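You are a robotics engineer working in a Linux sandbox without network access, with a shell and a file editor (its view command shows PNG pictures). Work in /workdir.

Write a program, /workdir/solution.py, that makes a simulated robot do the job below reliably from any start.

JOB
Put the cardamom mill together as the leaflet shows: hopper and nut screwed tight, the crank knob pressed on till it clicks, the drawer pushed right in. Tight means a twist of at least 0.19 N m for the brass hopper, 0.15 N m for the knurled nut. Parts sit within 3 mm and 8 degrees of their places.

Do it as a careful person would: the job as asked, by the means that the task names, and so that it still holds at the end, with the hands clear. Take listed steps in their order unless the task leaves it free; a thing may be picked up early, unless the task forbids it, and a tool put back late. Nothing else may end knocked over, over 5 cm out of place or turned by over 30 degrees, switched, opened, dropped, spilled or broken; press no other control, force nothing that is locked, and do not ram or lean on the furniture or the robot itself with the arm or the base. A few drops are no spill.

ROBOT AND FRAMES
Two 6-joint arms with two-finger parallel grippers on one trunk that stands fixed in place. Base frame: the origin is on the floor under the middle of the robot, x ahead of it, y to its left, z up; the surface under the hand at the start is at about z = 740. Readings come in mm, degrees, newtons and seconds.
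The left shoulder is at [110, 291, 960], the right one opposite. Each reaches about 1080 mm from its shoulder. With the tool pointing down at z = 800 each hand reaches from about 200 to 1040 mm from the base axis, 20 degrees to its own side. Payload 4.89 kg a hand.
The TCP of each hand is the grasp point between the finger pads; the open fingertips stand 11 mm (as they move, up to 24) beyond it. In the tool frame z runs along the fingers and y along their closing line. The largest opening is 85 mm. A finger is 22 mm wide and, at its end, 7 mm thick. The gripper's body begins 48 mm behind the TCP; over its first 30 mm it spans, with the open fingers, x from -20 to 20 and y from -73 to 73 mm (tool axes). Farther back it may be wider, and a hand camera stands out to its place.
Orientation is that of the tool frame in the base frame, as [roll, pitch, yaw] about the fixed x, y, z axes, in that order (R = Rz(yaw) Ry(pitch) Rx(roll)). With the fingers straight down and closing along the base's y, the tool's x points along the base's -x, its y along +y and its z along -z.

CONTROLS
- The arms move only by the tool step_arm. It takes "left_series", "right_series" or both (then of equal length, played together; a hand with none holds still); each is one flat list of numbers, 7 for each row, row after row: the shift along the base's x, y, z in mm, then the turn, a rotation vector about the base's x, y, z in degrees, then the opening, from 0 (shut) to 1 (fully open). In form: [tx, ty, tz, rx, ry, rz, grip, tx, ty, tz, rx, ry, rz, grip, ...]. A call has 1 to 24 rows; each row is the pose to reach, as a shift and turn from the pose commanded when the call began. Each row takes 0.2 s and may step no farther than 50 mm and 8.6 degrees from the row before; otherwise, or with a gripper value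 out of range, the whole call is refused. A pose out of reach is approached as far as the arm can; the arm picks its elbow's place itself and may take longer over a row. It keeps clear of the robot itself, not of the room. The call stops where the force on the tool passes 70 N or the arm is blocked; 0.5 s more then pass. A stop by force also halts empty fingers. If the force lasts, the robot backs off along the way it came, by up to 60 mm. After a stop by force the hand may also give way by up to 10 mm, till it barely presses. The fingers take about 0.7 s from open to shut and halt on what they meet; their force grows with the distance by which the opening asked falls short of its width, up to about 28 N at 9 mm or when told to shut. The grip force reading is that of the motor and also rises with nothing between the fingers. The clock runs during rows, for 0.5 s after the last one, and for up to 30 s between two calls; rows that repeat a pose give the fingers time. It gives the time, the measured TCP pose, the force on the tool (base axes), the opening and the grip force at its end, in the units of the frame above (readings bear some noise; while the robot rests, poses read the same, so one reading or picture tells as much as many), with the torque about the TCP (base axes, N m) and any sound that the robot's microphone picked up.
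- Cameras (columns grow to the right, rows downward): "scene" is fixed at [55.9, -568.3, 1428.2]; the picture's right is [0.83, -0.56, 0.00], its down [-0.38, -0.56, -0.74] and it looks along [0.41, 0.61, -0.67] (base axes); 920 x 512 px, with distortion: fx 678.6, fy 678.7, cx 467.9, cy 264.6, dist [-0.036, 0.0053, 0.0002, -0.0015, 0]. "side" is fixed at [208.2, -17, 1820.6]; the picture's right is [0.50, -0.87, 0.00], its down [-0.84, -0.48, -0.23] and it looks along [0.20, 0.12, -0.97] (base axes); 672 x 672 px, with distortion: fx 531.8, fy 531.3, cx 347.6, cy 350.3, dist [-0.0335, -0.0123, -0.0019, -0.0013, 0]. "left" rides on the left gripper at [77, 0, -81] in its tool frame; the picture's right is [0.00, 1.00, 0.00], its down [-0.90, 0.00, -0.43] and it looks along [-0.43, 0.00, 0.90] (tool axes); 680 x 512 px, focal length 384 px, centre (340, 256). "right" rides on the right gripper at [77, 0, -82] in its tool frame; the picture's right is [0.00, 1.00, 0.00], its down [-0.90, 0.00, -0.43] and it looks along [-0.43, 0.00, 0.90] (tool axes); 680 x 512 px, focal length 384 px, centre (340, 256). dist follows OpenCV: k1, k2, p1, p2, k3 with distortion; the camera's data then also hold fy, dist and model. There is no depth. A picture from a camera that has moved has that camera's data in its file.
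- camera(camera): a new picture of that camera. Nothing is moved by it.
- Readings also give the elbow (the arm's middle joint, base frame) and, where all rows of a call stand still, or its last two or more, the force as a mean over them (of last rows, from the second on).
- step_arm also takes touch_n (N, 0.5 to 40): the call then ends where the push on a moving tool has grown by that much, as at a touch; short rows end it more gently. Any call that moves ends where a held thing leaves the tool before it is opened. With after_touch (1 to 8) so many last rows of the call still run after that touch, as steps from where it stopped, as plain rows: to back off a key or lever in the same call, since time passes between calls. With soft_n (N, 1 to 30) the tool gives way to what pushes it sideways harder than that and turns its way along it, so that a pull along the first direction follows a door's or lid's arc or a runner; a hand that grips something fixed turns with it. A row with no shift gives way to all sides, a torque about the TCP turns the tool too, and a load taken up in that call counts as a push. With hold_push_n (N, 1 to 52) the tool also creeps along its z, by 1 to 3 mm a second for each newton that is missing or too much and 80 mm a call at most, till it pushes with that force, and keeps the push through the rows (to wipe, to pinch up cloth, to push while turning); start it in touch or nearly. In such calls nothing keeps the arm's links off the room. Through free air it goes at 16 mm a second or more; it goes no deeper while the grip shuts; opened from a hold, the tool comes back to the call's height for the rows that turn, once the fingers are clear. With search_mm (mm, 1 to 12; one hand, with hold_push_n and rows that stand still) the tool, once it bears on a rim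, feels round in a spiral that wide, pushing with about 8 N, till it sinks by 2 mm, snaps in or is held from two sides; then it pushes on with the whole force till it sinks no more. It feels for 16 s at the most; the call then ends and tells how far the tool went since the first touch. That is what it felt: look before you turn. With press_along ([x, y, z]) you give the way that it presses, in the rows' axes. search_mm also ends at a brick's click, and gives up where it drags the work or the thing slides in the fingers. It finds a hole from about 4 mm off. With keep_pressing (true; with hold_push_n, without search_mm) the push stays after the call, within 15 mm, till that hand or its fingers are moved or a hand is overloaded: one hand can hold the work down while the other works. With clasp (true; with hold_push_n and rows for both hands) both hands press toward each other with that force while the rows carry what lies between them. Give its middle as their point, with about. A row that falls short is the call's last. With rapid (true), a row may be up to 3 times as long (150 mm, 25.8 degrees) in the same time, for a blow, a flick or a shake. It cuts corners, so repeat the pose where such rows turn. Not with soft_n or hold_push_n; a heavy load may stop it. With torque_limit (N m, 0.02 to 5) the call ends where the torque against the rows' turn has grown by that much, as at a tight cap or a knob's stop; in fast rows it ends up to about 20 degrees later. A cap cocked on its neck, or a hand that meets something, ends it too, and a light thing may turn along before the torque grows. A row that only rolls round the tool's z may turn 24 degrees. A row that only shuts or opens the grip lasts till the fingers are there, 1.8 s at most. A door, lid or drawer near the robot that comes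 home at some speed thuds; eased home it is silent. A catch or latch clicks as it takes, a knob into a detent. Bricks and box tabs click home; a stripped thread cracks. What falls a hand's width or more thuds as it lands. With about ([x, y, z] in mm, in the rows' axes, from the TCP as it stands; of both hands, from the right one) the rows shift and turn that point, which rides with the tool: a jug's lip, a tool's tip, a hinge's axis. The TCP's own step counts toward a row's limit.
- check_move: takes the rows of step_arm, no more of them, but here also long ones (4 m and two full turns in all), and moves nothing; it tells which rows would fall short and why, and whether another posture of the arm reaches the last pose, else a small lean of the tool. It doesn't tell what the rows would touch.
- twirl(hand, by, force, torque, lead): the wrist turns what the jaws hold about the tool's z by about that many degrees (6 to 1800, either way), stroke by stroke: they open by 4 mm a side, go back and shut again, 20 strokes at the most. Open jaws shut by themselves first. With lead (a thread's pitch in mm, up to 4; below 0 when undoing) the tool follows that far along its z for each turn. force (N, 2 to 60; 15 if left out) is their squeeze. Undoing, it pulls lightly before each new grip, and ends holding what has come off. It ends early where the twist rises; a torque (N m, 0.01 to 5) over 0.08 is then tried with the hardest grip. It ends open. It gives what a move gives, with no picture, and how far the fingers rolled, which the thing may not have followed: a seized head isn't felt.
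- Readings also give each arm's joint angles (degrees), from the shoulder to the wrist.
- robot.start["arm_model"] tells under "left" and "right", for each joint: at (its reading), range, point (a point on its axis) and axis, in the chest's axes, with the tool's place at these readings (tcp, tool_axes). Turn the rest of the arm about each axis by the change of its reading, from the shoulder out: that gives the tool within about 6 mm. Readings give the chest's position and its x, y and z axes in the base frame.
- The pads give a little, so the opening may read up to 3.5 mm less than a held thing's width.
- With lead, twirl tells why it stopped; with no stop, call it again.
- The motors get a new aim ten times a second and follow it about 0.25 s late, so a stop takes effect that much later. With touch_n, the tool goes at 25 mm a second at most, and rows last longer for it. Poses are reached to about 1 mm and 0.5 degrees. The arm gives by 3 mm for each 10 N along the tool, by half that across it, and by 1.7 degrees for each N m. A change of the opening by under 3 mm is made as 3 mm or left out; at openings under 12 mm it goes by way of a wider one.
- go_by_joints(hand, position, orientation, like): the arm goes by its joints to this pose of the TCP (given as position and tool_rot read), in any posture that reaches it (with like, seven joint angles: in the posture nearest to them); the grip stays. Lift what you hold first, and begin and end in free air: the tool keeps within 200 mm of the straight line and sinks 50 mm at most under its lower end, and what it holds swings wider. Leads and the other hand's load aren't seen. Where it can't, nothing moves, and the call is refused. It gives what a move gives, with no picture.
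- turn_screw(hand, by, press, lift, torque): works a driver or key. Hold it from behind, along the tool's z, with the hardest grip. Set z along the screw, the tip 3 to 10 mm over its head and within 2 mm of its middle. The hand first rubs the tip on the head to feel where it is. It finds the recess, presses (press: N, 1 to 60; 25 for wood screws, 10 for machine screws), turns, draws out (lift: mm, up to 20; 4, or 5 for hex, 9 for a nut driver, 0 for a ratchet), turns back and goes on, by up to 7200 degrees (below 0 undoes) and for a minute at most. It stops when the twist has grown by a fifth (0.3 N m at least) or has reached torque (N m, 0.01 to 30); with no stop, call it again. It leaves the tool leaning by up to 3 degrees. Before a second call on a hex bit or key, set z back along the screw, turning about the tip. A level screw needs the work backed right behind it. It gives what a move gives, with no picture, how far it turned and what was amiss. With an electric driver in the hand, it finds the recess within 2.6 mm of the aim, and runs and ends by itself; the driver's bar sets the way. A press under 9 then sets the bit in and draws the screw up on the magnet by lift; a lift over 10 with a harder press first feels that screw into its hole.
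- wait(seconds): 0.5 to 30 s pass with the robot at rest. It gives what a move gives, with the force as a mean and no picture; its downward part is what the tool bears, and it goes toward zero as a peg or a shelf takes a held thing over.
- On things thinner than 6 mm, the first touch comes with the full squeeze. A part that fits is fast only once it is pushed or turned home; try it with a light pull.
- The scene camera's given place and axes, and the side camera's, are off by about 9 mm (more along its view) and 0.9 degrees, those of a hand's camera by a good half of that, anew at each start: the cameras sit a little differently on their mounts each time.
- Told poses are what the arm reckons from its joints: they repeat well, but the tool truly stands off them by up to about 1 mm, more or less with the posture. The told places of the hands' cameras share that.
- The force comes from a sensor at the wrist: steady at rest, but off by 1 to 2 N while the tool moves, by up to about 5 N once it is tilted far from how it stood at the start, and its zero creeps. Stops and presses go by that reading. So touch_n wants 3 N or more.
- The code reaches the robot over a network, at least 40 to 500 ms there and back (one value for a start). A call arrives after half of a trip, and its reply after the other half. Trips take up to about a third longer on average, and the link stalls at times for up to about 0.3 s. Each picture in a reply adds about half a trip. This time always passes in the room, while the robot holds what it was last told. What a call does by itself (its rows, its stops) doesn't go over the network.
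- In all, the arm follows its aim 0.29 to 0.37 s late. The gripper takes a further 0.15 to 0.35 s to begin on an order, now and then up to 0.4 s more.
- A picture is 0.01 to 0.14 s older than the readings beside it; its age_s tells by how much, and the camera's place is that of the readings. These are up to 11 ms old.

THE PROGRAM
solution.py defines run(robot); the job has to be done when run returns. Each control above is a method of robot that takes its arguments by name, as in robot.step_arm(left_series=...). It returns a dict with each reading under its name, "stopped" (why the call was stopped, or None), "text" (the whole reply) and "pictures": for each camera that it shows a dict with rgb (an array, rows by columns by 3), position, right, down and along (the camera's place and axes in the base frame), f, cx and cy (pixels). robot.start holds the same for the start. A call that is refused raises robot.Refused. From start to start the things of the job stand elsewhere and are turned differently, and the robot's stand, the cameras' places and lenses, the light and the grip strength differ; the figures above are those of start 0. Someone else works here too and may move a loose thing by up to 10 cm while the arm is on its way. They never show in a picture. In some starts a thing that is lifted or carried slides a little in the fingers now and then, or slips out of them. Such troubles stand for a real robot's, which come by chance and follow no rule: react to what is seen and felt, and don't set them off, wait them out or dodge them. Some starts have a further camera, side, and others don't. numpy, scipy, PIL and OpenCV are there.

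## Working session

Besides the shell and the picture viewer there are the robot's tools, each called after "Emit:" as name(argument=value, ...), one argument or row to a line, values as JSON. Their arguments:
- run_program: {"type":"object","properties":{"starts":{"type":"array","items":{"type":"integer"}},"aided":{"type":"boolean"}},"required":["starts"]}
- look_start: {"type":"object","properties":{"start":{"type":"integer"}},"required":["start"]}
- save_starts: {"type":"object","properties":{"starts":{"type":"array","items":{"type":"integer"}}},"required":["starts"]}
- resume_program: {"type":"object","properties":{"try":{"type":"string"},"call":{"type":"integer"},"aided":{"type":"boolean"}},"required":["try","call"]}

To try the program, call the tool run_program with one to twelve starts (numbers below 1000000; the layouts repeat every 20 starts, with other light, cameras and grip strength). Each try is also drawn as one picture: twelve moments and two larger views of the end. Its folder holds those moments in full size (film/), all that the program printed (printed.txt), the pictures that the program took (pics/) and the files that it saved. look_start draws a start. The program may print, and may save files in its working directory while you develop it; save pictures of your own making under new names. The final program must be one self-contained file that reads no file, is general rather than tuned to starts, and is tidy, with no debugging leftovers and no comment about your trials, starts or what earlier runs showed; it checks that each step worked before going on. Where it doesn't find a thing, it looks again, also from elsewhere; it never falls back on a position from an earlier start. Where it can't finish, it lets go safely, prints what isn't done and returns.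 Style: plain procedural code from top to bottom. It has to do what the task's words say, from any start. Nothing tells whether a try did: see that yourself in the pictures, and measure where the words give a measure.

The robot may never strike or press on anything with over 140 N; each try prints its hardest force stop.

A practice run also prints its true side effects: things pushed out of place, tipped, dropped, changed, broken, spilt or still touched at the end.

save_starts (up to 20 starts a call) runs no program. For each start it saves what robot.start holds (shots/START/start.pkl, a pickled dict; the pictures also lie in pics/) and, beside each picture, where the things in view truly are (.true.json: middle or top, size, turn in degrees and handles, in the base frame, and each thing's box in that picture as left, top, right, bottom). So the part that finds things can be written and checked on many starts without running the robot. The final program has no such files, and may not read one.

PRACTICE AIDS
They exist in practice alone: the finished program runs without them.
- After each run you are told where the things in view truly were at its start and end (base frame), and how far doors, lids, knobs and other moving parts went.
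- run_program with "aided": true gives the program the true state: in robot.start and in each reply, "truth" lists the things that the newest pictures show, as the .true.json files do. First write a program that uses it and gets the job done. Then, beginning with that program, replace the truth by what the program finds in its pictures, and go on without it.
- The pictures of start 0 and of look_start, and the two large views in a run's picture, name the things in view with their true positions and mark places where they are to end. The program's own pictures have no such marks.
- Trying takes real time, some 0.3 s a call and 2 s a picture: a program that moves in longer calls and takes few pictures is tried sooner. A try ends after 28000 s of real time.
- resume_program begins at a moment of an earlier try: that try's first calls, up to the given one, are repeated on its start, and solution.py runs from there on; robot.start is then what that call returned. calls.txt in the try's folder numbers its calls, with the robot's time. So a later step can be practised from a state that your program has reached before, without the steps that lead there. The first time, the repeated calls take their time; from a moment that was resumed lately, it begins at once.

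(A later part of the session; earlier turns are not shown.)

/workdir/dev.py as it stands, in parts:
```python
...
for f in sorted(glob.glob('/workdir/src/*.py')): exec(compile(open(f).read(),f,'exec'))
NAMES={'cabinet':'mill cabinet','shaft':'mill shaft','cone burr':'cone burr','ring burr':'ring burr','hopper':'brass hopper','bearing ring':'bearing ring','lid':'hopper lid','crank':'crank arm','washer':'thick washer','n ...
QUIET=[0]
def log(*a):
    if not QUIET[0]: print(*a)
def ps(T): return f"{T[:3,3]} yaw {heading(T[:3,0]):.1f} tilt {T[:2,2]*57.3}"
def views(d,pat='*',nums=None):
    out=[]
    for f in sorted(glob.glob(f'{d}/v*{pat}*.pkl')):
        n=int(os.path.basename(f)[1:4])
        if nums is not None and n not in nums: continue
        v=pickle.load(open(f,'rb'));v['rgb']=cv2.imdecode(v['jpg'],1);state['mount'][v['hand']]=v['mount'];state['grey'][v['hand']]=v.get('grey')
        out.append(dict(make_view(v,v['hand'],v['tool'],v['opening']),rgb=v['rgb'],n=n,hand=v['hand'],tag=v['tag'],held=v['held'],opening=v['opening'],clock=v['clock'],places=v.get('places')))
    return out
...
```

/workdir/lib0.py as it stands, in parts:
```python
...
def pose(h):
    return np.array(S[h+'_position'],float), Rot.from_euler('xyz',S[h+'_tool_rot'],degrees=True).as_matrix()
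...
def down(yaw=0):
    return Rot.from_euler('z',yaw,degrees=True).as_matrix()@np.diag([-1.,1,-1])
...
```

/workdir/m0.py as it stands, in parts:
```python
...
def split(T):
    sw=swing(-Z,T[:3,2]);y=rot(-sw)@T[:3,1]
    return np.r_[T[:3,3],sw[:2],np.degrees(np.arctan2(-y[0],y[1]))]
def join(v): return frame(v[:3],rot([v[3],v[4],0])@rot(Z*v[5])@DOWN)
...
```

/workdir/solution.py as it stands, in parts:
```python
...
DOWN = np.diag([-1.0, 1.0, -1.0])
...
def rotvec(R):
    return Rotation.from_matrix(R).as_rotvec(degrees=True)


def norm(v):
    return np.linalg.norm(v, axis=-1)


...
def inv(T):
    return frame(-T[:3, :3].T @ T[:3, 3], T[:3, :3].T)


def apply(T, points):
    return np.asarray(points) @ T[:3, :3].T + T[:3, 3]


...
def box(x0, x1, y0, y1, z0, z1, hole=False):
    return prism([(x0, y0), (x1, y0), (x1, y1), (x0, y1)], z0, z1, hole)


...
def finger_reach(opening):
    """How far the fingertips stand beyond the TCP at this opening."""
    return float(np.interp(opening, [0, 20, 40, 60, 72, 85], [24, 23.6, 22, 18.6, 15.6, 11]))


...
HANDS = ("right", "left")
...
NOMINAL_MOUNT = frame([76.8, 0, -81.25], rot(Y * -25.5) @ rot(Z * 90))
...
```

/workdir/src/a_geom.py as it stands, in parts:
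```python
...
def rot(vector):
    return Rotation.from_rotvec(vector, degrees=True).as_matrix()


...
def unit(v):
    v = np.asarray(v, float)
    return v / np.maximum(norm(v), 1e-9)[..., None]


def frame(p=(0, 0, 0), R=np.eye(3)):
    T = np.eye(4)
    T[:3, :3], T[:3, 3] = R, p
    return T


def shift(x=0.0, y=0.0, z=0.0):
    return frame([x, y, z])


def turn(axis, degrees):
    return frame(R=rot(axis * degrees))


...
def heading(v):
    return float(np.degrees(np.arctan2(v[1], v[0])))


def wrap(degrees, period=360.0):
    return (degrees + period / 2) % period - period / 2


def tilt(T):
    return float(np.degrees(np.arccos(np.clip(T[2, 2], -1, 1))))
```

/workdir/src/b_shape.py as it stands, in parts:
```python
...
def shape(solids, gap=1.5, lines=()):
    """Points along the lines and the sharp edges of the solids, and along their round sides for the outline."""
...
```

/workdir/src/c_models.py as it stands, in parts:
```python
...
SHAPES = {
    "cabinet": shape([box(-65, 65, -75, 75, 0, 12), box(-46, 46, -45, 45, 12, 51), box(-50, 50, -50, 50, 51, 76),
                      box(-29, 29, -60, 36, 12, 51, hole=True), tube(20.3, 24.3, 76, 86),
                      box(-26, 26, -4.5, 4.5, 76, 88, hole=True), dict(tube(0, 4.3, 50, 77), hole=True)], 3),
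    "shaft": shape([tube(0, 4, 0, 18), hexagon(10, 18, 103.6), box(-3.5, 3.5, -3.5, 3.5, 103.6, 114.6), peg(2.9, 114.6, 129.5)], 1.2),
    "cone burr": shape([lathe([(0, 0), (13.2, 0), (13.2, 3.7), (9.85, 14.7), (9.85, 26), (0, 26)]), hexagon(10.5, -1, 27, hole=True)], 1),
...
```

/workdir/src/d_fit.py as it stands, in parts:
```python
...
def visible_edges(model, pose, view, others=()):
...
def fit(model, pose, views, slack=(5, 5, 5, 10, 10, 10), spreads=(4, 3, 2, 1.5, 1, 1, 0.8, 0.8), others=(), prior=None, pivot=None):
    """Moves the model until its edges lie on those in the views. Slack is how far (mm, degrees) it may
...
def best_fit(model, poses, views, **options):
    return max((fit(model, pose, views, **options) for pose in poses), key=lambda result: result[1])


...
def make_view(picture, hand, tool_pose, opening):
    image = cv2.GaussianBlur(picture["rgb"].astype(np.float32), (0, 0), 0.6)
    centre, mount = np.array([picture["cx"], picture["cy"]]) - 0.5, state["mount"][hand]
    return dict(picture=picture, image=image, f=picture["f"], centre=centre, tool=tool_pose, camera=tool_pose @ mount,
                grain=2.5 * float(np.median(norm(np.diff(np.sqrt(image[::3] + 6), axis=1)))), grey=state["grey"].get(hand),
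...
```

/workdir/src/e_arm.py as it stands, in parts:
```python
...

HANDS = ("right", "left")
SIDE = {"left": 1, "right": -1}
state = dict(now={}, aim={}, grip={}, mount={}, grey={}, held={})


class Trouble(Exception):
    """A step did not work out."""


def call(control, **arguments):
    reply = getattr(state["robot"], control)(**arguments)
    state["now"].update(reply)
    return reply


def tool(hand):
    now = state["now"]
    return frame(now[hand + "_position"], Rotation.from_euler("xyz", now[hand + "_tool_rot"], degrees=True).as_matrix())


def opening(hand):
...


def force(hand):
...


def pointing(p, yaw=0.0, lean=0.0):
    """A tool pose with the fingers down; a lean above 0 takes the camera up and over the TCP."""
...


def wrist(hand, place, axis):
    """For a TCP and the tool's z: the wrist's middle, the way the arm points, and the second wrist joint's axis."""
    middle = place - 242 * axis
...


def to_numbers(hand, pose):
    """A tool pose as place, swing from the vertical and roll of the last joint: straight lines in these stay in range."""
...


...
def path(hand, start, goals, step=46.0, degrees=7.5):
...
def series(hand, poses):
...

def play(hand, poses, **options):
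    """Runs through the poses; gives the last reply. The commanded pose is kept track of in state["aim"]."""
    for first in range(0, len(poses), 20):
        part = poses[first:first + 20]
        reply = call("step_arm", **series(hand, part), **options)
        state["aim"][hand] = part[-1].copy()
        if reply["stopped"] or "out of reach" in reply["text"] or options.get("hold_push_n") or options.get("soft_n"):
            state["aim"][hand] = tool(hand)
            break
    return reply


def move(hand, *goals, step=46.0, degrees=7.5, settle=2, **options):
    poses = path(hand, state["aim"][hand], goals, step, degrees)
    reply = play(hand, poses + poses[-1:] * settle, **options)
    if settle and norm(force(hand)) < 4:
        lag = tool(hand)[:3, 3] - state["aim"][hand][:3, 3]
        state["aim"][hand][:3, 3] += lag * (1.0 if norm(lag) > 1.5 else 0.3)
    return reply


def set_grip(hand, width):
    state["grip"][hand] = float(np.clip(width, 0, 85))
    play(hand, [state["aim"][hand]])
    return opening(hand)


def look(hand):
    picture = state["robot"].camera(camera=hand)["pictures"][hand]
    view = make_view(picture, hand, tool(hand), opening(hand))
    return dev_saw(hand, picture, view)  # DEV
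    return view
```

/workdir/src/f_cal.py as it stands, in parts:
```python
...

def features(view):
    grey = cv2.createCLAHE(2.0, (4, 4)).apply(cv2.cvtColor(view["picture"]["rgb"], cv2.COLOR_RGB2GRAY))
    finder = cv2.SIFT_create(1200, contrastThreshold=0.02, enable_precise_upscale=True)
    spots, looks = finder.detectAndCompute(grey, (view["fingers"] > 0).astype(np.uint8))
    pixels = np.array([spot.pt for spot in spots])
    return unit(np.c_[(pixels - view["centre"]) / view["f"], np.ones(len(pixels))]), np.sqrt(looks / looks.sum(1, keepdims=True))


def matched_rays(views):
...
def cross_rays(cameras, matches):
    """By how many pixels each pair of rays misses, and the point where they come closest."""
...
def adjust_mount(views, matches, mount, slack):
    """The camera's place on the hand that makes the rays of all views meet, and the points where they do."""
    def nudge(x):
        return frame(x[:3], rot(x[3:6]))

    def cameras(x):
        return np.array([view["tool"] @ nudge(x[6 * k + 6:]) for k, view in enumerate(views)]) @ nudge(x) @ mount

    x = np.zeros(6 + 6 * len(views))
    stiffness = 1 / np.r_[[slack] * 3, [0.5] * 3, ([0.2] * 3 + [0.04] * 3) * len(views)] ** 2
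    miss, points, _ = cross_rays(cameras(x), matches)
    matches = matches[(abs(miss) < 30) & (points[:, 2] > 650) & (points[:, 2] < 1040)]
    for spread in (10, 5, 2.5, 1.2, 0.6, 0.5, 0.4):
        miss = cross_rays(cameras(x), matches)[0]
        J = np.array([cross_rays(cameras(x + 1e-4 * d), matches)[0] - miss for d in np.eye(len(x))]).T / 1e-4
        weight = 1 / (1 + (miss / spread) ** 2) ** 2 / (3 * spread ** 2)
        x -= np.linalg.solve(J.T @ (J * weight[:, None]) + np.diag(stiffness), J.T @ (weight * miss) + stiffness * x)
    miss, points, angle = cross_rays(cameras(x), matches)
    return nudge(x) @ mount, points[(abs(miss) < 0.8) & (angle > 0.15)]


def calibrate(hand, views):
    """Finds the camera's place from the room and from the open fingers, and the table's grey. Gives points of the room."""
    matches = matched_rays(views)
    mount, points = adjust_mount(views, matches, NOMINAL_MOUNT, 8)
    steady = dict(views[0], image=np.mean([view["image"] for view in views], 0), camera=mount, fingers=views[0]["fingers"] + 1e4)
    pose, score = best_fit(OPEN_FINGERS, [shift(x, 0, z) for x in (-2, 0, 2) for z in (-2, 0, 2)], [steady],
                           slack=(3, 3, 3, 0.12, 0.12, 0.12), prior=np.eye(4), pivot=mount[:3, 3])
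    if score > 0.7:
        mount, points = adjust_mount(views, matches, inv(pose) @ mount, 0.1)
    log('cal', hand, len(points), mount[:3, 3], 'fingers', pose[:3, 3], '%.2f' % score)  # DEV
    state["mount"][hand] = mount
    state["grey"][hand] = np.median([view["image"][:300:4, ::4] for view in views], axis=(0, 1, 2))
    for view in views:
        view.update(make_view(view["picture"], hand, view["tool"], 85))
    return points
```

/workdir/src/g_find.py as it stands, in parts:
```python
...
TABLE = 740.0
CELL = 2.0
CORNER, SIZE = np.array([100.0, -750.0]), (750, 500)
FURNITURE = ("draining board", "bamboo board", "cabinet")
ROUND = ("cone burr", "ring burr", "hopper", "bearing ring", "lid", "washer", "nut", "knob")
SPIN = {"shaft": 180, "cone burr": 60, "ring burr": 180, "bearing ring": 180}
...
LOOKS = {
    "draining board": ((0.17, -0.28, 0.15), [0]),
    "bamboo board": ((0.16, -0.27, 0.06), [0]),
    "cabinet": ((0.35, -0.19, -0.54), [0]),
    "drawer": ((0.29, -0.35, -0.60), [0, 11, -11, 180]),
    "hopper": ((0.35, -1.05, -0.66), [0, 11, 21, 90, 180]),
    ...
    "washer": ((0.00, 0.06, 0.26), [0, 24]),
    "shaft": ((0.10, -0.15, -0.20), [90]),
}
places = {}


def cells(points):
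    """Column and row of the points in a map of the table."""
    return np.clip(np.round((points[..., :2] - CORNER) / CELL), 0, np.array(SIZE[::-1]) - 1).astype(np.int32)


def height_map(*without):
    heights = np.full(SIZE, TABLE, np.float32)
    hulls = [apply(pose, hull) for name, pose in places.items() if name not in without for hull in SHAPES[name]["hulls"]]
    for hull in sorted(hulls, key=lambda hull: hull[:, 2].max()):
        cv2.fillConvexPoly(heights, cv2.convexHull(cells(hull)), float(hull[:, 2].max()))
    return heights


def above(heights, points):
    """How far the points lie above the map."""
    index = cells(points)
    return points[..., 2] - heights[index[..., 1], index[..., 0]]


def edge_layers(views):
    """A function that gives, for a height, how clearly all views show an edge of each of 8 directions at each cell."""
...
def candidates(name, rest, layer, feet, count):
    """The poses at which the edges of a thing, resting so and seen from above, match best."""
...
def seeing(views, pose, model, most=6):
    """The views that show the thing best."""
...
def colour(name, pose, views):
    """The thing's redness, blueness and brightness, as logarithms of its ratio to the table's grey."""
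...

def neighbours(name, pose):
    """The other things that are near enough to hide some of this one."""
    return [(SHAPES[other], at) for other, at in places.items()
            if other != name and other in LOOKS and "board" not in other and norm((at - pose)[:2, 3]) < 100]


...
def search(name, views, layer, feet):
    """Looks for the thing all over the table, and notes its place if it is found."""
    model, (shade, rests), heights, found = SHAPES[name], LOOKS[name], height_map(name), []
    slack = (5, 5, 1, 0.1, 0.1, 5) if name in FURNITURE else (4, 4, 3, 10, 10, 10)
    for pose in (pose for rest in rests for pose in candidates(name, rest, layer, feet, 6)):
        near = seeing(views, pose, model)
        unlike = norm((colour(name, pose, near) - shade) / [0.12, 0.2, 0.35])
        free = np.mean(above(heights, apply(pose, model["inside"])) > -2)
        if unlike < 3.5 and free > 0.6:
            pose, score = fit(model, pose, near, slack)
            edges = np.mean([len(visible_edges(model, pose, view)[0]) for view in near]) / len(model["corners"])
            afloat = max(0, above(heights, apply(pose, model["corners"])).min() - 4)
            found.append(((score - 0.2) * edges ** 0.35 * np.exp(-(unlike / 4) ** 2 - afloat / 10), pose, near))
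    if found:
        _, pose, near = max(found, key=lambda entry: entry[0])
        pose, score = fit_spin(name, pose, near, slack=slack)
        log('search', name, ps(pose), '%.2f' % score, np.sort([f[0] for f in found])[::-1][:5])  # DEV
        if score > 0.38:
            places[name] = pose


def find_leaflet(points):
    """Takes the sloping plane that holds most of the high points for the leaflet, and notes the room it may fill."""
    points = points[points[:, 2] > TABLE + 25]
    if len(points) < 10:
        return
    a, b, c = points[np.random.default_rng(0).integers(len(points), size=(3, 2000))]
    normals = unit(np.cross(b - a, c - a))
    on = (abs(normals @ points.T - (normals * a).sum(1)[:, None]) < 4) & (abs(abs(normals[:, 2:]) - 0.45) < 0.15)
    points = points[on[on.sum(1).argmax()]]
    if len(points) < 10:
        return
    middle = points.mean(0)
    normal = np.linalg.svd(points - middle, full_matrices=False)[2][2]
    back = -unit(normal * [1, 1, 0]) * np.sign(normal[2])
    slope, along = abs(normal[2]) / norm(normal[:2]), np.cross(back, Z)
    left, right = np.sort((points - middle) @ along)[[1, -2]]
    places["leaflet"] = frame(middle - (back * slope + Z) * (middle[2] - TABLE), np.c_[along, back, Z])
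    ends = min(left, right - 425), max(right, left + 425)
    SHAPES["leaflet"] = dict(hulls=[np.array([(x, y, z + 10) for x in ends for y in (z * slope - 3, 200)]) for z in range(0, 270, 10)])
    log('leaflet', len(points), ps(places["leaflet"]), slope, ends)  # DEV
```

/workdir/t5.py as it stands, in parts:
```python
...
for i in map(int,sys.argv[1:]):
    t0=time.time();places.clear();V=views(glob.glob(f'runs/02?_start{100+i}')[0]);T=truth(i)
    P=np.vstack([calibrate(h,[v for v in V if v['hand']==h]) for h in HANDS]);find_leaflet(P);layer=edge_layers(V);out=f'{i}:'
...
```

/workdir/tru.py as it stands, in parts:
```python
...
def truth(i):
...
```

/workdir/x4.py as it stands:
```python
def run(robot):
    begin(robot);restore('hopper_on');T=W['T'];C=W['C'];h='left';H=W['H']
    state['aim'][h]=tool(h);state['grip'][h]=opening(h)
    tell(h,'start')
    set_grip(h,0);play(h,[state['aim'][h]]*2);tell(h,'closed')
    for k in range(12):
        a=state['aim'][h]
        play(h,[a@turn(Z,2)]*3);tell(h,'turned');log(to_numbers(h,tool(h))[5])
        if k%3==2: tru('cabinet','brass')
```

View /workdir/v/a.png

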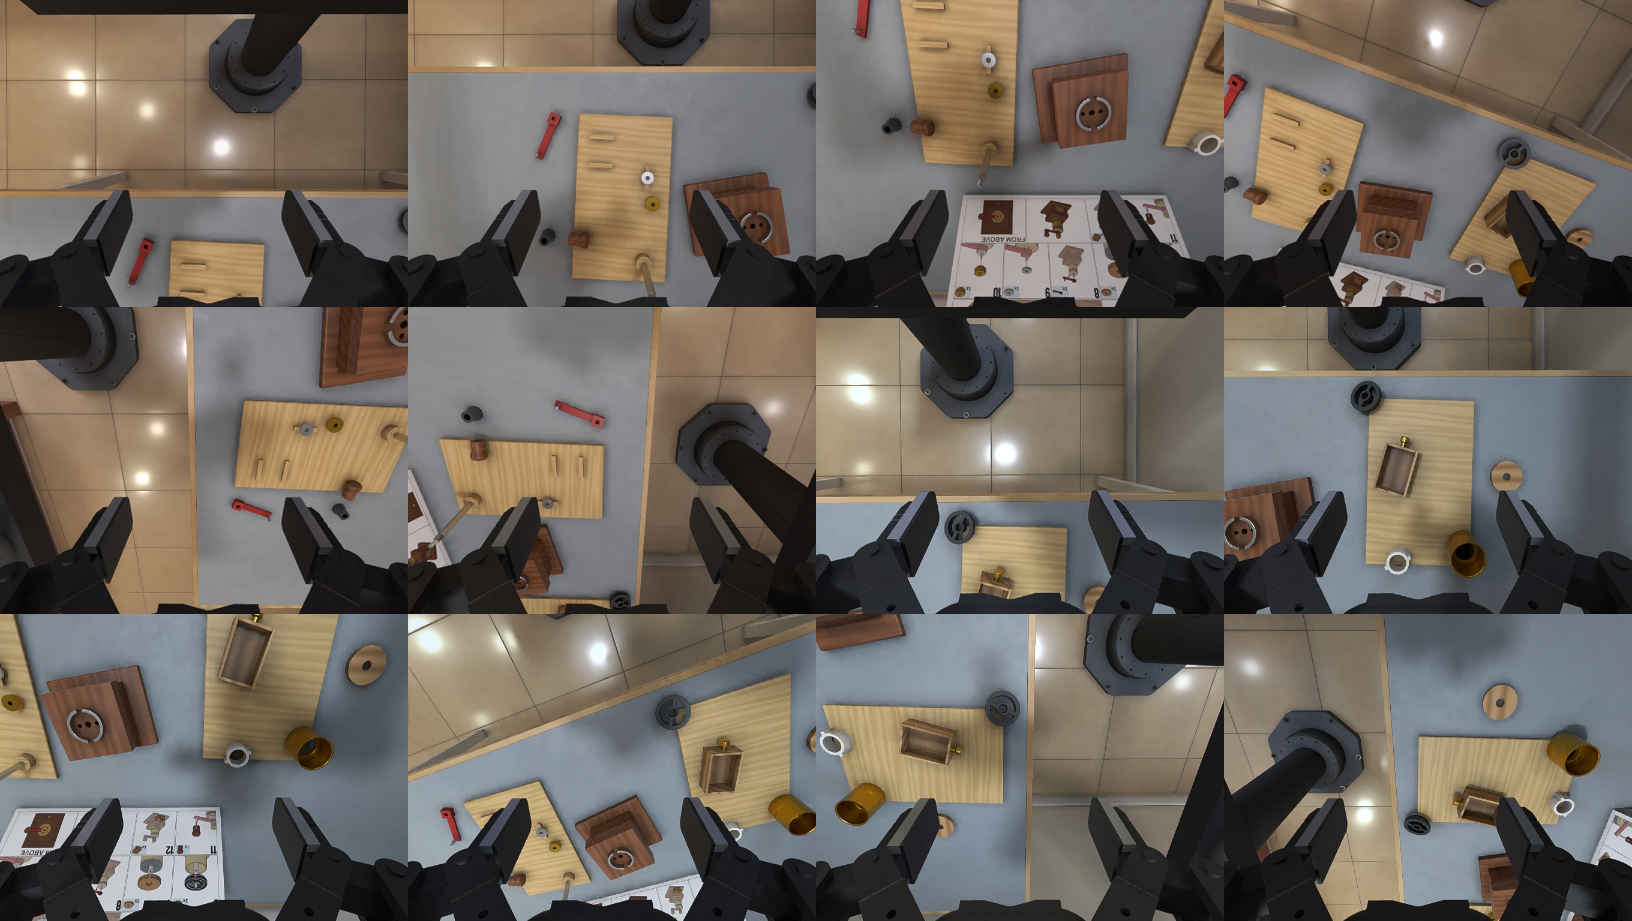

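```bash
cd /workdir && python3 - <<'EOF'
import re
s=open('src/f_cal.py').read()
s=s.replace('''def features(view):
    grey =''','''def features(view):
    if "features" in view:
        return view["features"]
    grey =''').replace('''    return unit(np.c_[(pixels - view["centre"]) / view["f"], np.ones(len(pixels))]), np.sqrt(looks / looks.sum(1, keepdims=True))
''','''    rays = unit(np.c_[(pixels - view["centre"]) / view["f"], np.ones(len(pixels))])
    view["features"] = rays, np.sqrt(looks / looks.sum(1, keepdims=True))
    return view["features"]
''')
s=s.replace('''    """The camera's place on the hand that makes the rays of all views meet, and the points where they do."""''','''    """The camera's place on the hand that makes the rays of all views meet."""''')
s=s.replace('''    miss, points, angle = cross_rays(cameras(x), matches)
    return nudge(x) @ mount, points[(abs(miss) < 0.8) & (angle > 0.15)]
''','''    return nudge(x) @ mount
''')
s=s.replace("and the table's grey. Gives points of the room.","and the table's grey.").replace("mount, points = adjust_mount","mount = adjust_mount").replace("hand, len(points), mount","hand, mount")
s=s.replace('''        view.update(make_view(view["picture"], hand, view["tool"], 85))
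    return points
''','''        view.update(make_view(view["picture"], hand, view["tool"], 85))


def room_points(views):
    miss, points, angle = cross_rays(np.array([view["camera"] for view in views]), matched_rays(views))
    return points[(abs(miss) < 1.5) & (angle > 0.15)]
''')
open('src/f_cal.py','w').write(s)
s=open('src/g_find.py').read()
s=s.replace("    points = points[points[:, 2] > TABLE + 25]\n","    points = points[above(height_map(\"leaflet\"), points) > 25]\n")
s=s.replace("        if score > 0.38:\n            places[name] = pose\n","        if score > 0.38:\n            places[name] = frame([*pose[:2, 3], TABLE], rot(Z * heading(pose[:3, 0]))) if name in FURNITURE else pose\n")
open('src/g_find.py','w').write(s)
EOF
cat > t8.py <<'EOF'
from dev import *
import sys
QUIET[0]=1
OPENING=shape([],2,[[(x,-45,14),(x,-45,46)] for x in (-29,29)]+[[(x,-43,12),(x,-25,12)] for x in (-29,29)])
WALL=shape([],2,[[(-25,45,12),(25,45,12)]])
KNOB=shape(SHAPES['drawer']['solids'][2:],1.2)
for i in map(int,sys.argv[1:]):
    t0=time.time();places.clear();V=views(glob.glob(f'runs/02?_start{100+i}')[0]);T=truth(i)
    for h in HANDS: calibrate(h,[v for v in V if v['hand']==h])
    layer=edge_layers(V)
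    for n in FURNITURE: search(n,V,layer,(740,))
    P=room_points(V);QUIET[0]=0;print(i,end=' ');find_leaflet(P);QUIET[0]=1
    C=places['cabinet'];C=C if abs(wrap(heading(C[:3,0])-T['mill cabinet']['yaw']))<90 else C@turn(Z,180)
    C=fit(SHAPES['cabinet'],C,seeing(V,C,SHAPES['cabinet'],12),(2,2,1,.1,.1,2),(1.5,1,.8,.8))[0]
    out='   '
    for a in (0,180):
        Q=C@turn(Z,a)
        for m in (OPENING,WALL):
            n=sum(len(visible_edges(m,Q,v,[(SHAPES['cabinet'],Q)])[0]) for v in V)
            out+=' %.2f(%d)'%(fit(m,Q,V,(.3,.3,.3,.1,.1,.1),(1,.8),others=[(SHAPES['cabinet'],Q)])[1],n)
        out+=' |'
    search('drawer',V,layer,(740,750,758));D=places['drawer'];t=T['mill drawer']
    if tilt(D)>90: D=D@shift(0,0,35)@turn(Y,180)
    if abs(wrap(heading(D[:3,0])-t['yaw']))>90: D=D@turn(Z,180)
    W=seeing(V,D,SHAPES['drawer'])
    for F in (np.eye(4),turn(Z,180),shift(0,0,35)@turn(Y,180),shift(0,0,35)@turn(X,180)):
        Q,s=fit(SHAPES['drawer'],D@F,W,(4,4,3,10,10,10));out+='  %.2f/%.2f'%(s,fit(KNOB,Q,W,(.5,.5,.5,.1,.1,.1),(1,.8),others=[(SHAPES['drawer'],Q)])[1])
    print(out,'%.0fs'%(time.time()-t0),flush=True)
EOF
export OMP_NUM_THREADS=1 OPENBLAS_NUM_THREADS=1; python3 t8.py 0 1 2 3 4 5 6 7 8 9 > o1.txt 2>&1 & python3 t8.py 10 11 12 13 14 15 16 17 18 19 > o2.txt 2>&1; wait; cat o1.txt o2.txt | sed 's/np.float64//g' | sed -E 's/([0-9]\.[0-9]{2})[0-9]+/\1/g'
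```

```text
0 leaflet 655 [619.04 107.28 740.  ] yaw -82.9 tilt [0. 0.] 0.57 ((-206.54), (247.43))
    0.51(6) 0.85(62) | 0.19(52) 0.11(18) |  0.55/0.33  0.52/0.07  0.56/0.20  0.57/0.10 14s
1 leaflet 365 [621.55 151.87 740.  ] yaw -101.2 tilt [0. 0.] 0.58 ((-212.09), (229.47))
    0.72(96) 0.67(100) | 0.39(131) 0.08(65) |  0.69/0.45  0.67/0.18  0.64/0.25  0.68/0.11 13s
2 leaflet 746 [687.65  60.09 740.  ] yaw -89.3 tilt [0. 0.] 0.58 ((-210.74), (242.22))
    0.59(83) 0.52(50) | 0.27(74) 0.29(50) |  0.65/0.51  0.59/0.08  0.64/0.27  0.62/0.05 13s
3 leaflet 129 [847.46  51.09 740.  ] yaw -102.4 tilt [0. 0.] 0.58 ((-263.30), (223.80))
    0.51(11) 0.82(104) | 0.28(170) 0.77(12) |  0.62/0.42  0.58/0.13  0.61/0.26  0.59/0.11 15s
4 leaflet 599 [641.5  -5.2 740. ] yaw -96.1 tilt [0. 0.] 0.58 ((-235.31), (209.01))
    0.55(92) 0.41(50) | 0.27(94) 0.30(70) |  0.69/0.53  0.62/0.18  0.68/0.27  0.61/0.15 13s
5 leaflet 650 [657.89 -10.62 740.  ] yaw -90.6 tilt [0. 0.] 0.58 ((-202.10), (246.94))
    0.48(48) 0.44(50) | 0.27(74) 0.16(62) |  0.63/0.46  0.57/0.16  0.61/0.30  0.54/0.17 13s
6 leaflet 613 [706.03 -15.62 740.  ] yaw -90.3 tilt [0. 0.] 0.57 ((-211.51), (240.78))
    0.52(98) 0.00(1) | 0.00(3) 0.39(100) |  0.60/0.43  0.58/0.07  0.59/0.27  0.61/0.10 14s
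7 leaflet 451 [735.88 -73.23 740.  ] yaw -71.1 tilt [0. 0.] 0.57 ((-206.73), (269.90))
    0.49(88) 0.71(52) | 0.27(78) 0.48(75) |  0.62/0.52  0.54/0.13  0.62/0.45  0.52/0.11 13s
8 leaflet 680 [643.5  67.8 740. ] yaw -95.2 tilt [0. 0.] 0.58 ((-213.75), (235.09))
    0.56(129) 0.48(75) | 0.33(110) 0.35(97) |  0.66/0.51  0.60/0.14  0.62/0.35  0.57/0.13 12s
9 leaflet 421 [750.21   0.68 740.  ] yaw -82.3 tilt [0. 0.] 0.57 ((-191.64), (263.44))
    0.55(105) 0.94(70) | 0.27(59) 0.39(94) |  0.66/0.46  0.64/0.08  0.59/0.24  0.62/0.10 12s
10 leaflet 598 [653.93  70.55 740.  ] yaw -82.9 tilt [0. 0.] 0.57 ((-213.21), (236.60))
    0.60(107) 0.86(50) | 0.31(82) 0.49(76) |  0.69/0.54  0.46/0.17  0.53/0.29  0.50/0.12 14s
11 leaflet 628 [611.89  54.37 740.  ] yaw -96.4 tilt [0. 0.] 0.57 ((-206.11), (242.80))
    0.44(73) 0.65(75) | 0.28(123) 0.45(50) |  0.63/0.46  0.58/0.10  0.62/0.26  0.61/0.12 14s
12 leaflet 302 [856.51  19.07 740.  ] yaw -99.5 tilt [0. 0.] 0.57 ((-232.68), (225.15))
    0.60(45) 0.70(125) | 0.17(94) 0.43(50) |  0.63/0.46  0.58/0.17  0.61/0.27  0.59/0.16 15s
13 leaflet 536 [738.08 172.36 740.  ] yaw -88.1 tilt [0. 0.] 0.57 ((-186.39), (263.53))
    0.60(98) 0.55(58) | 0.36(104) 0.55(53) |  0.64/0.45  0.55/0.14  0.66/0.29  0.57/0.14 14s
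14 leaflet 611 [639.47 -80.02 740.  ] yaw -89.3 tilt [0. 0.] 0.57 ((-247.03), (202.29))
    0.35(13) 0.71(75) | 0.48(49) 0.17(50) |  0.65/0.54  0.59/0.17  0.62/0.35  0.59/0.17 14s
15 leaflet 500 [698.9   72.74 740.  ] yaw -97.0 tilt [0. 0.] 0.56 ((-231.84), (220.31))
    0.52(61) 0.56(75) | 0.23(97) 0.15(50) |  0.72/0.43  0.55/0.16  0.71/0.24  0.64/0.14 13s
16 leaflet 353 [ 695.06 -131.81  740.  ] yaw -82.3 tilt [0. 0.] 0.57 ((-209.87), (275.36))
    0.52(63) 0.45(50) | 0.20(57) 0.11(50) |  0.60/0.42  0.60/0.10  0.56/0.30  0.61/0.10 14s
17 leaflet 487 [655.18 -85.13 740.  ] yaw -80.3 tilt [0. 0.] 0.57 ((-219.09), (234.82))
    0.39(33) 0.71(53) | 0.27(66) 0.57(65) |  0.71/0.55  0.66/0.09  0.67/0.34  0.66/0.10 13s
18 leaflet 422 [ 632.82 -135.35  740.  ] yaw -84.0 tilt [0. 0.] 0.57 ((-228.31), (252.41))
    0.00(0) 0.86(84) | 0.35(97) 0.00(0) |  0.65/0.51  0.59/0.10  0.63/0.35  0.61/0.18 12s
19 leaflet 38 [950.3   -8.07 740.  ] yaw -90.0 tilt [0. 0.] 0.57 ((-243.33), (263.40))
    0.00(0) 0.82(100) | 0.29(96) 0.00(0) |  0.67/0.53  0.63/0.18  0.63/0.33  0.63/0.15 13s
```

```bash
cd /workdir && grep -l twirl x*.py; grep -n -B4 -A4 "twirl" x4.py x5.py x6.py x10.py 2>/dev/null | cut -c1-260 | head -60; ls runs; tail -25 runs/019*/printed.txt | cut -c1-330
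```

```text
x10.py
x3.py
x7.py
x8.py
x9.py
x10.py-1-def run(robot):
x10.py-2-    begin(robot);restore('fork');T=W['T'];C=W['C'];h='right';g='left';H=W['H']
x10.py-3-    tru('shaft','cabinet','crank arm','nut')
x10.py-4-    for k in range(4):
x10.py:5:        r=call('twirl',hand=h,by=720,force=20,torque=0.22,lead=1);tell(h,'twirl');tell(g);log(hgt(h,H),to_numbers(h,tool(h))[5]);look(h);look(g)
x10.py-6-        tru('shaft','cabinet','crank arm','nut','washer')
x10.py-7-        if r['stopped']: break
x10.py-8-    state['aim'][h]=tool(h);state['grip'][h]=45
x10.py-9-    set_grip(g,45);move(g,state['aim'][g]@shift(0,0,-50));park(g)
002_start0
003_start0
004_start0
005_start0
006_start0
007_start0
008_start0
009_start0
010_start0
011_start0
012_start0
013_start0
014_start0
015_start0
016_start0
017_start0
018_start0
019_start0
020_start0
021_start0
022_start0
023_start0
023_start1
023_start2
023_start3
024_start100
024_start101
024_start102
024_start103
024_start104
024_start105
024_start106
024_start107
024_start108
024_start109
024_start110
024_start111
025_start112
025_start113
025_start114
025_start115
025_start116
025_start117
025_start118
025_start119
[570] TRUTH [('mill cabinet', [483.0, 92.0, 783.0], -85.0, 0), ('mill shaft', [482.0, 92.0, 861.0], 98.0, 1), ('crank arm', [473.0, 125.0, 912.0], 105.0, 0), ('knurled nut', [481.0, 92.0, 925.0], 114.0, 1)]
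[625] twirl [479.6  88.7 946. ] F [ 0.2  0.  -0.5] T [-0.01, 0.03, 0.02] open 37.2 gf 0.0 None ['fingers rolled: 720.0', 'strokes: 5']
[625]  [458.2 171.5 909. ] F [-1.9 -0.9 -0.1] T [0.08, -0.15, 0.2] open 17.6 gf 0.0 None ['fingers rolled: 720.0', 'strokes: 5']
[625] [  1.31  -2.86 178.86] -89.9340431575122
[625] TRUTH [('mill cabinet', [482.0, 92.0, 783.0], -85.0, 0), ('mill shaft', [481.0, 91.0, 861.0], 97.0, 1), ('crank arm', [472.0, 123.0, 912.0], 104.0, 1), ('thick washer', [480.0, 90.0, 914.0], -92.0, 1), ('knurled nut', [481.0, 90.0, 923.0], 114.0, 1)]
[654] twirl [479.3  88.9 946.5] F [ 0.3 -0.2  0.2] T [0.03, 0.08, -0.01] open 37.2 gf 0.0 the twist at the wrist rose to the torque asked for ['fingers rolled: 59.0', 'strokes: 2']
[654]  [458.2 171.5 909. ] F [-1.6 -0.9  0.3] T [0.14, -0.14, 0.18] open 17.6 gf 0.0 the twist at the wrist rose to the torque asked for ['fingers rolled: 59.0', 'strokes: 2']
[654] [  1.73  -3.29 179.32] 80.4721551991563
[654] TRUTH [('mill cabinet', [482.0, 92.0, 783.0], -85.0, 0), ('mill shaft', [482.0, 92.0, 861.0], 100.0, 1), ('crank arm', [471.0, 125.0, 912.0], 107.0, 1), ('thick washer', [480.0, 92.0, 914.0], -90.0, 1), ('knurled nut', [480.0, 92.0, 923.0], 58.0, 1)]
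[668] TRUTH [('mill cabinet', [482.0, 92.0, 783.0], -85.0, 0), ('mill shaft', [482.0, 92.0, 861.0], 100.0, 1), ('crank arm', [471.0, 125.0, 912.0], 107.0, 1), ('thick washer', [480.0, 92.0, 914.0], -90.0, 1), ('knurled nut', [480.0, 92.0, 923.0], 58.0, 1), ('crank knob', [440.0, -167.0, 767.0], 90.0, 0)]
[668] checkpoint nut
```

```bash
cd /workdir && tail -12 runs/010*/printed.txt | cut -c1-420; cat x2.py x3.py | cut -c1-220; tail -22 runs/020*/printed.txt | cut -c1-200
```

```text
right_mean force: [-0.23, -0.35, -0.27]
right_torque: [0.08, 0.0, -0.01]
right_opening: 44.9
right_grip_force: 0.1
right_joint angles: [-31.0, -20.4, 0.0, 120.2, 100.1, 90.0, -31.1]
right_elbow: [-64.0, -338.0, 1358.1]
chest position: [-0.0, 0.0, 960.1]
chest axes: [[1.0, 0.0, 0.0], [0.0, 1.0, 0.0], [0.0, 0.0, 1.0]]
fingers rolled: 174.0
strokes: 3
stopped: the twist at the wrist rose to the torque asked for
[229] TRUTH [('mill cabinet', [483.0, 92.0, 783.0], -85.0, 0), ('mill shaft', [482.0, 92.0, 861.0], -86.0, 0), ('cone burr', [482.0, 92.0, 829.0], -26.0, 0), ('ring burr', [483.0, 92.0, 827.0], 95.0, 0), ('brass hopper', [483.0, 92.0, 845.0], 10.0, 0)]
def run(robot):
    begin(robot);restore('shaft');T=W['T'];C=W['C'];h='right';W['shaft']=C@shift(0,0,56)
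    P=study(h,'cone burr',guess('cone burr',T),0,770,z=1000)
    G=upright(P,heading(P[:3,0])+90-60,38.6);grasp(h,G,20);H=inv(tool(h))@P
    move(h,shift(0,0,30)@G,step=10)
    yaw=heading(C[:3,0])+60
    via(h,above(H,W['shaft'],200,yaw),1000)
    H,v=inhand(h,'cone burr',H);S=refit_shaft(h,v,[(SHAPES['cone burr'],v['tool']@H)])
    yaw=heading(S[:3,0])+60
    move(h,above(H,S,188,yaw),step=10);tell(h,'hover');look(h)
    move(h,above(H,S,103,yaw),step=3,touch_n=4);tell(h,'down');log(hgt(h,H));look(h)
    set_grip(h,45);tell(h,'opened');move(h,shift(0,0,90)@state['aim'][h]);v=look(h)
    tru('shaft','cabinet','cone');park(h)
    save('cone')
    h='left'
    P=study(h,'ring burr',guess('ring burr',T),-42,772,z=1000)
    G=upright(P,heading(P[:3,0])+180,22-10+22);grasp(h,G,39);H=inv(tool(h))@P
    move(h,shift(0,0,30)@G,step=10)
    yaw=heading(C[:3,0])+180
    C=W['C']
    via(h,above(H,W['shaft'],200,yaw-360),1000)
    H,v=inhand(h,'ring burr',H);S=refit_shaft(h,v,[(SHAPES['ring burr'],v['tool']@H)])
    C,s=fit(SHAPES['cabinet'],C,[v],(2,2,.1,.1,.1,1),others=[(SHAPES['ring burr'],v['tool']@H),(SHAPES['shaft'],S)]);log('cab',ps(C),s)
    move(h,above(H,C,188,yaw),step=10)
    move(h,above(H,C,107,yaw),step=3,touch_n=4);tell(h,'down');log(hgt(h,H));look(h)
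    set_grip(h,60);tell(h,'opened');move(h,shift(0,0,90)@state['aim'][h]);v=look(h)
    tru('shaft','cabinet','burr')
    save('ring')
def run(robot):
    begin(robot);restore('ring');T=W['T'];C=W['C'];h='left'
    P=study(h,'hopper',guess('hopper',T),0,798,z=1000)
    G=upright(P,0,63.5);grasp(h,G,57);H=inv(tool(h))@P
    move(h,shift(0,0,30)@G,step=10);tell(h,'lifted')
    yaw=heading(P[:3,0])+60
    via(h,above(H,W['shaft'],200,yaw),1020)
    H,v=inhand(h,'hopper',H)
    C,s=fit(SHAPES['cabinet'],C,[v],(2,2,.1,.1,.1,1),others=[(SHAPES['hopper'],v['tool']@H),(SHAPES['shaft'],W['shaft'])]);log('cab',ps(C),s);W['C']=C
    move(h,above(H,C,104,yaw),step=15)
    move(h,above(H,C,74,yaw),step=2,touch_n=4);tell(h,'down');log(hgt(h,H));look(h)
    W['H']=H;save('hopper_on')
    for k in range(3):
        a=state['aim'][h]
        play(h,[a@turn(Z,15*i) for i in range(1,5)],hold_push_n=5,torque_limit=0.15);tell(h,'turned');log(hgt(h,H),to_numbers(h,tool(h))[5])
    look(h)
    r=call('twirl',hand=h,by=360,force=30,torque=0.25,lead=2);tell(h,'twirl');log(hgt(h,H),to_numbers(h,tool(h))[5]);look(h)
    tru('shaft','cabinet','burr','brass')
left_contact_force: [-0.8, -0.2, -0.5]
left_mean force: [-0.7, -0.13, -0.28]
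left_torque: [0.04, -0.09, -0.01]
left_opening: 45.6
left_grip_force: 0.0
left_joint angles: [-31.0, -20.2, 0.0, 120.1, 99.9, 90.1, -30.9]
left_elbow: [-63.0, 337.9, 1359.1]
right_position: [459.5, 161.3, 959.5]
right_tool_rot: [179.1, 1.5, 179.8]
right_contact_force: [-0.2, 1.4, 38.2]
right_mean force: [0.05, 1.69, 38.11]
right_torque: [-0.01, 0.1, 0.03]
right_opening: 0.0
right_grip_force: 17.2
right_joint angles: [44.7, 30.5, 0.0, 78.6, 110.7, 90.4, 44.8]
right_elbow: [209.0, -263.2, 1326.0]
right joints allow a turn about the tool's z of: [130.0, -220.0]
chest position: [-0.5, -0.1, 960.1]
chest axes: [[1.0, 0.0, 0.0006], [0.0, 1.0, 0.0001], [-0.0006, -0.0001, 1.0]]
[764] TRUTH [('mill cabinet', [483.0, 92.0, 783.0], -85.0, 0), ('crank arm', [471.0, 129.0, 910.0], 107.0, 3), ('crank knob', [460.0, 164.0, 919.0], 91.0, 3)]
[766] TRUTH [('mill cabinet', [483.0, 92.0, 783.0], -85.0, 0), ('crank arm', [471.0, 127.0, 911.0], 108.0, 2), ('crank knob', [460.0, 162.0, 921.0], 91.0, 2)]
[766] checkpoint knob
```

```bash
cd /workdir && python3 - <<'EOF'
s=open('src/e_arm.py').read()
a=s.index('HANDS = '); b=s.index('def tool(hand)')
s=s[:a]+'''HANDS = ("right", "left")
SIDE = {"left": 1, "right": -1}
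state = {}
places = {}


class Trouble(Exception):
    """A step did not work out."""


def call(control, **arguments):
    reply = getattr(state["robot"], control)(**arguments)
    state["now"].update(reply)
    state["heard"] += " ".join(line for line in reply["text"].splitlines() if line.startswith("heard"))
    dev_call(control, arguments, reply)  # DEV
    return reply


'''+s[b:]
a=s.index('def play(')
s=s[:a]+'''def play(hand, poses, **options):
    """Runs through the poses and tells whether it was stopped. state["aim"] keeps the commanded pose."""
    for first in range(0, len(poses), 24):
        part = poses[first:first + 24]
        stopped = call("step_arm", **series(hand, part), **options)["stopped"]
        state["aim"][hand] = tool(hand) if stopped or "hold_push_n" in options else part[-1]
        if hand in state["held"] and ("left the tool" in (stopped or "") or opening(hand) < 3):
            raise Trouble(f"the {state['held'].pop(hand)[0]} slipped out")
        if stopped:
            return True
    return False


def move(hand, *goals, step=46.0, degrees=7.5):
    """A move through free air, made good once if it ends off its last goal."""
    for _ in range(2):
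        poses = path(hand, state["aim"][hand], goals, step, degrees)
        stopped = play(hand, poses + poses[-1:] * 2)
        state["aim"][hand], goals = tool(hand), goals[-1:]
        miss = norm((tool(hand) - goals[0])[:3, 3])
        if stopped or miss < 1.5:
            break
    if stopped or miss > 4:
        state["barred"].append((hand, goals[0]))
        raise Trouble(f"the {hand} arm was held up")


def feel(hand, *goals, step=2.5, touch=3):
    """A slow move that ends at a touch; tells whether there was one."""
    poses = path(hand, state["aim"][hand], goals, step)
    return play(hand, poses + poses[-1:] * 2, touch_n=touch)


def set_grip(hand, width):
    width = float(np.clip(width, 0, 85))
    if width != state["grip"][hand]:
        state["grip"][hand] = width
        play(hand, [state["aim"][hand]])


def look(hand):
    picture = state["robot"].camera(camera=hand)["pictures"][hand]
    view = make_view(picture, hand, tool(hand), opening(hand))
    dev_saw(hand, picture, view)  # DEV
    return view
'''
open('src/e_arm.py','w').write(s)

s=open('src/g_find.py').read()
s=s.replace('places = {}\n','')
s=s.replace('''    "shaft": ((0.10, -0.15, -0.20), [90]),
}
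''','''    "shaft": ((0.10, -0.15, -0.20), [90]),
}
# What tells a thing's front from its back, and the ways in which the rest of it looks the same.
MARKS = {
    "cabinet": (shape([], 2, [[(-25, 45, 12), (25, 45, 12)], *([(x, -45, 14), (x, -45, 46)] for x in (-29, 29)),
                              *([(x, -43, 12), (x, -25, 12)] for x in (-29, 29))]), [np.eye(4), turn(Z, 180)]),
    "drawer": (shape(SHAPES["drawer"]["solids"][2:], 1.2),
               [np.eye(4), turn(Z, 180), shift(0, 0, 35) @ turn(X, 180), shift(0, 0, 35) @ turn(Y, 180)]),
}
SOCKET = shift(-42.5, 110, 10)
''')
a=s.index('def height_map'); b=s.index('def above')
s=s[:a]+'''def all_but(*names):
    return {name: pose for name, pose in places.items() if name not in names}


def height_map(things):
    heights = np.full(SIZE, TABLE, np.float32)
    hulls = [apply(pose, hull) for name, pose in things.items() for hull in SHAPES[name]["hulls"]]
    for hull in sorted(hulls, key=lambda hull: hull[:, 2].max()):
        cv2.fillConvexPoly(heights, cv2.convexHull(cells(hull)), float(hull[:, 2].max()))
    return heights


'''+s[b:]
s=s.replace('height_map("leaflet")','height_map(places)')
a=s.index('def neighbours'); b=s.index('def find_leaflet')
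s=s[:a]+'''def unlikeness(name, pose, views):
    return norm((colour(name, pose, views) - LOOKS[name][0]) / [0.12, 0.2, 0.35])


def neighbours(name, pose):
    """The other things, held ones too, that are near enough to hide some of this one."""
    things = {**places, **{part: tool(hand) @ held for hand, (part, held) in state["held"].items()}}
    return [(SHAPES[other], at) for other, at in things.items()
            if other not in (name, "leaflet", *FURNITURE[:2]) and norm((at - pose)[:2, 3]) < 100]


def scan(name, poses, views, **options):
    """Tries many poses briefly, then fits the likeliest ones well."""
    tries = sorted((fit(SHAPES[name], pose, views[:3], spreads=(2.5, 1.5, 1), **options) for pose in poses), key=lambda result: -result[1])
    return best_fit(SHAPES[name], [pose for pose, _ in tries[:3]], views, spreads=(2, 1.5, 1, 1, 0.8, 0.8), **options)


def fit_turns(name, pose, views, **options):
    """Fits a thing at all the turns at which it looks much the same."""
    if name not in MARKS:
        return scan(name, [pose @ turn(Z, angle) for angle in range(0, SPIN.get(name, 1), 12)], views, **options)
    marks, flips = MARKS[name]
    results = [fit(SHAPES[name], pose @ flip, views, **options) for flip in flips]
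    merits = [score + fit(marks, at, views, (0.4, 0.4, 0.4, 0.1, 0.1, 0.1), (1, 0.8), [(SHAPES[name], at)])[1] - tilt(at) / 2000
              for at, score in results]
    log('flips', name, np.array(merits))  # DEV
    return results[np.argmax(merits)]


def search(name, views, layer, feet):
    """Looks for the thing all over the table; gives its pose, or None."""
    model, heights, found = SHAPES[name], height_map(all_but(name)), []
    slack = (5, 5, 1, 0.1, 0.1, 5) if name in FURNITURE else (4, 4, 3, 10, 10, 10)
    poses = [pose for rest in LOOKS[name][1] for pose in candidates(name, rest, layer, feet, 6)]
    if name == "shaft" and "draining board" in places:
        poses += [places["draining board"] @ SOCKET @ turn(axis, angle) for axis in (X, Y) for angle in (-3, 0, 3)]
    for pose in poses:
        near = seeing(views, pose, model)
        unlike = unlikeness(name, pose, near)
        if unlike < 3.5 and np.mean(above(heights, apply(pose, model["inside"])) > -2) > 0.6:
            pose, score = fit(model, pose, near, slack)
            edges = np.mean([len(visible_edges(model, pose, view)[0]) for view in near]) / len(model["corners"])
            afloat = max(0, above(heights, apply(pose, model["corners"])).min() - 4)
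            found.append(((score - 0.2) * edges ** 0.35 * np.exp(-(unlike / 4) ** 2 - afloat / 10), pose))
    if not found:
        return None
    pose = max(found, key=lambda entry: entry[0])[1]
    pose, score = fit_turns(name, pose, seeing(views, pose, model, 12 if name in MARKS else 6), slack=slack)
    log('search', name, ps(pose), '%.2f' % score, np.sort([f[0] for f in found])[::-1][:5], colour(name, pose, seeing(views, pose, model)))  # DEV
    if name in FURNITURE:
        pose = frame([*pose[:2, 3], TABLE], rot(Z * heading(pose[:3, 0])))
    return pose if score > 0.38 else None


'''+s[b:]
open('src/g_find.py','w').write(s)
EOF
cat > src/h_plan.py <<'EOF'
# ---------------------------------------------------------------- keeping clear and choosing grips

ANY = range(0, 360, 15)
# For each part: its width in the grip, the fingertips' heights on it, the hand's turns about it, the hand's
# greatest lean at the mill, how far it may slide home by itself, and its tilt when it lies on its side.
GRIPS = {
    "shaft": (10, (88, 93), range(30, 390, 60), 80, 0, None),
    "cone burr": (19.7, (15.5, 18), ANY, 35, 80, 99),
    "ring burr": (38.8, (12, 15), (0, 180, 20, 200, 160, 340), 40, 32, 90),
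    "hopper": (56.8, (46, 49), ANY, 0, 0, 90),
    "bearing ring": (57, (8, 10), ANY, 25, 0, 90),
    "lid": (56.8, (2, 4, 6), ANY, 25, 10, None),
    "crank": (19.8, (2, 4, 7), (0, 180), 35, 0, 90),
    "washer": (21.8, (-1, 1), ANY, 15, 6, None),
    "nut": (25.6, (4, 7), ANY, 0, 0, 90),
    "knob": (28, (18, 21), ANY, 60, 0, 83),
    "drawer": (56, (12, 18), (90, 270), 40, 0, None),
}
SPARE = 16
BACK = shift(0, 0, -45)


def block(xs, ys, zs, gap):
    """Points all over the faces of a box."""
    points = np.stack(np.meshgrid(*(np.linspace(a, b, int((b - a) / gap) + 2) for a, b in (xs, ys, zs))), -1)
    outer = np.ones(points.shape[:3], bool)
    outer[1:-1, 1:-1, 1:-1] = False
    return points[outer]


@functools.cache
def hand_points(width):
    """Points on the fingers, and on the rest of the hand with its camera."""
    tip, gap = finger_reach(width), width / 2
    finger = np.vstack([block((-11, 11), (gap, gap + 7), (tip - 38, tip), 5),
                        block((-8, 8), (gap + 7, gap + 14), (tip - 39, tip - 7), 7),
                        block((-15, 15), (gap + 2, gap + 34), (tip - 62, tip - 34), 7)])
    body = [block((-20, 20), (-73, 73), (-78, -48), 11), block((-38, 38), (-45, 45), (-142, -78), 11),
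            block((61, 93), (-16, 16), (-97, -65), 11), block((38, 85), (-16, 16), (-110, -95), 11)]
    return np.vstack([finger, finger * [1, -1, 1]]), np.vstack(body)


def room(things):
    """Height maps of the things, each grown by so many mm."""
    heights = height_map(things)
    return {margin: cv2.dilate(heights, cv2.getStructuringElement(cv2.MORPH_ELLIPSE if margin < 20 else cv2.MORPH_RECT, (margin + 1,) * 2))
            for margin in (2, 8, 16, 50)}


def clearance(pose, width, maps, margins=(2, 8)):
    fingers, body = hand_points(width)
    return min(above(maps[margins[0]], apply(pose, fingers)).min(), above(maps[margins[1]], apply(pose, body)).min() - 3)


def arm_points(hand, pose):
    """Points under the wrist's joints and the forearm, and the first wrist joint's place ahead of and above the shoulder."""
    middle, ahead, across = wrist(hand, pose[:3, 3], pose[:3, 2])
    first = middle - 100 * across
    end = first + SIDE[hand] * 127 * np.cross(Z, ahead)
    points = np.array([middle, first, (first + end) / 2, end, end - 80 * ahead + 25 * Z, end - 160 * ahead + 50 * Z]) - 60 * Z
    return points, (first - [60, 420 * SIDE[hand], 0]) @ ahead, first[2] - 960, ahead


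def strain(hand, poses, widths, maps):
    """How awkward the hardest of these poses is for the hand; infinite if it can't take one of them."""
    worst = 0.0
    for pose in poses:
        free = min(clearance(pose, width, maps) for width in widths)
        if free < 0 or any(h == hand and norm((p - pose)[:3, 3]) < 50 and abs(p - pose)[:3, :3].max() < 0.3 for h, p in state["barred"]):
            return np.inf
        points, out, up, ahead = arm_points(hand, pose)
        used = np.array([150 / max(out, 1), np.hypot(out, up) / 800, to_numbers(hand, pose)[5] / 165, pose[:3, 2] @ np.cross(Z, ahead) / 0.92])
        if abs(used).max() > 1 or above(maps[50], points).min() < 0:
            return np.inf
        crowded = clearance(pose, widths[-1], maps, (8, 16)) < 0
        worst = max(worst, 7 * (1 + pose[2, 2]) + (used ** 8).sum() + 0.8 * crowded + max(0, 2 - free) / 4
                    + max(0, -SIDE[hand] * pose[1, 3]) / 300)
    return worst + 0.3 * (hand != state["hand"])


def easiest(options, widths, things, hands=HANDS):
    """Of the options, each a list of poses, the hand and the one that suit best; earlier ones are preferred."""
    maps = room(things)
    ways = [(strain(hand, poses, widths, maps) + k / len(options), hand, poses) for k, poses in enumerate(options) for hand in hands]
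    cost, hand, poses = min(ways, key=lambda way: way[0])
    return (hand, poses) if cost < np.inf else (None, None)


def grips(name, pose, most_lean):
    """The ways to take the part, as (cost, turn, lean, tool pose in its own frame)."""
    width, heights, turns = GRIPS[name][:3]
    up, top = pose[2, :3], SHAPES[name]["hulls"][0][:, 2].max() if name != "shaft" else 129.5
    if 45 < tilt(pose) < 135 and name != "drawer":
        turns = heading(up), heading(up) + 180
    elif turns is ANY:
        turns = np.add(ANY, heading(up))
    for angle in turns:
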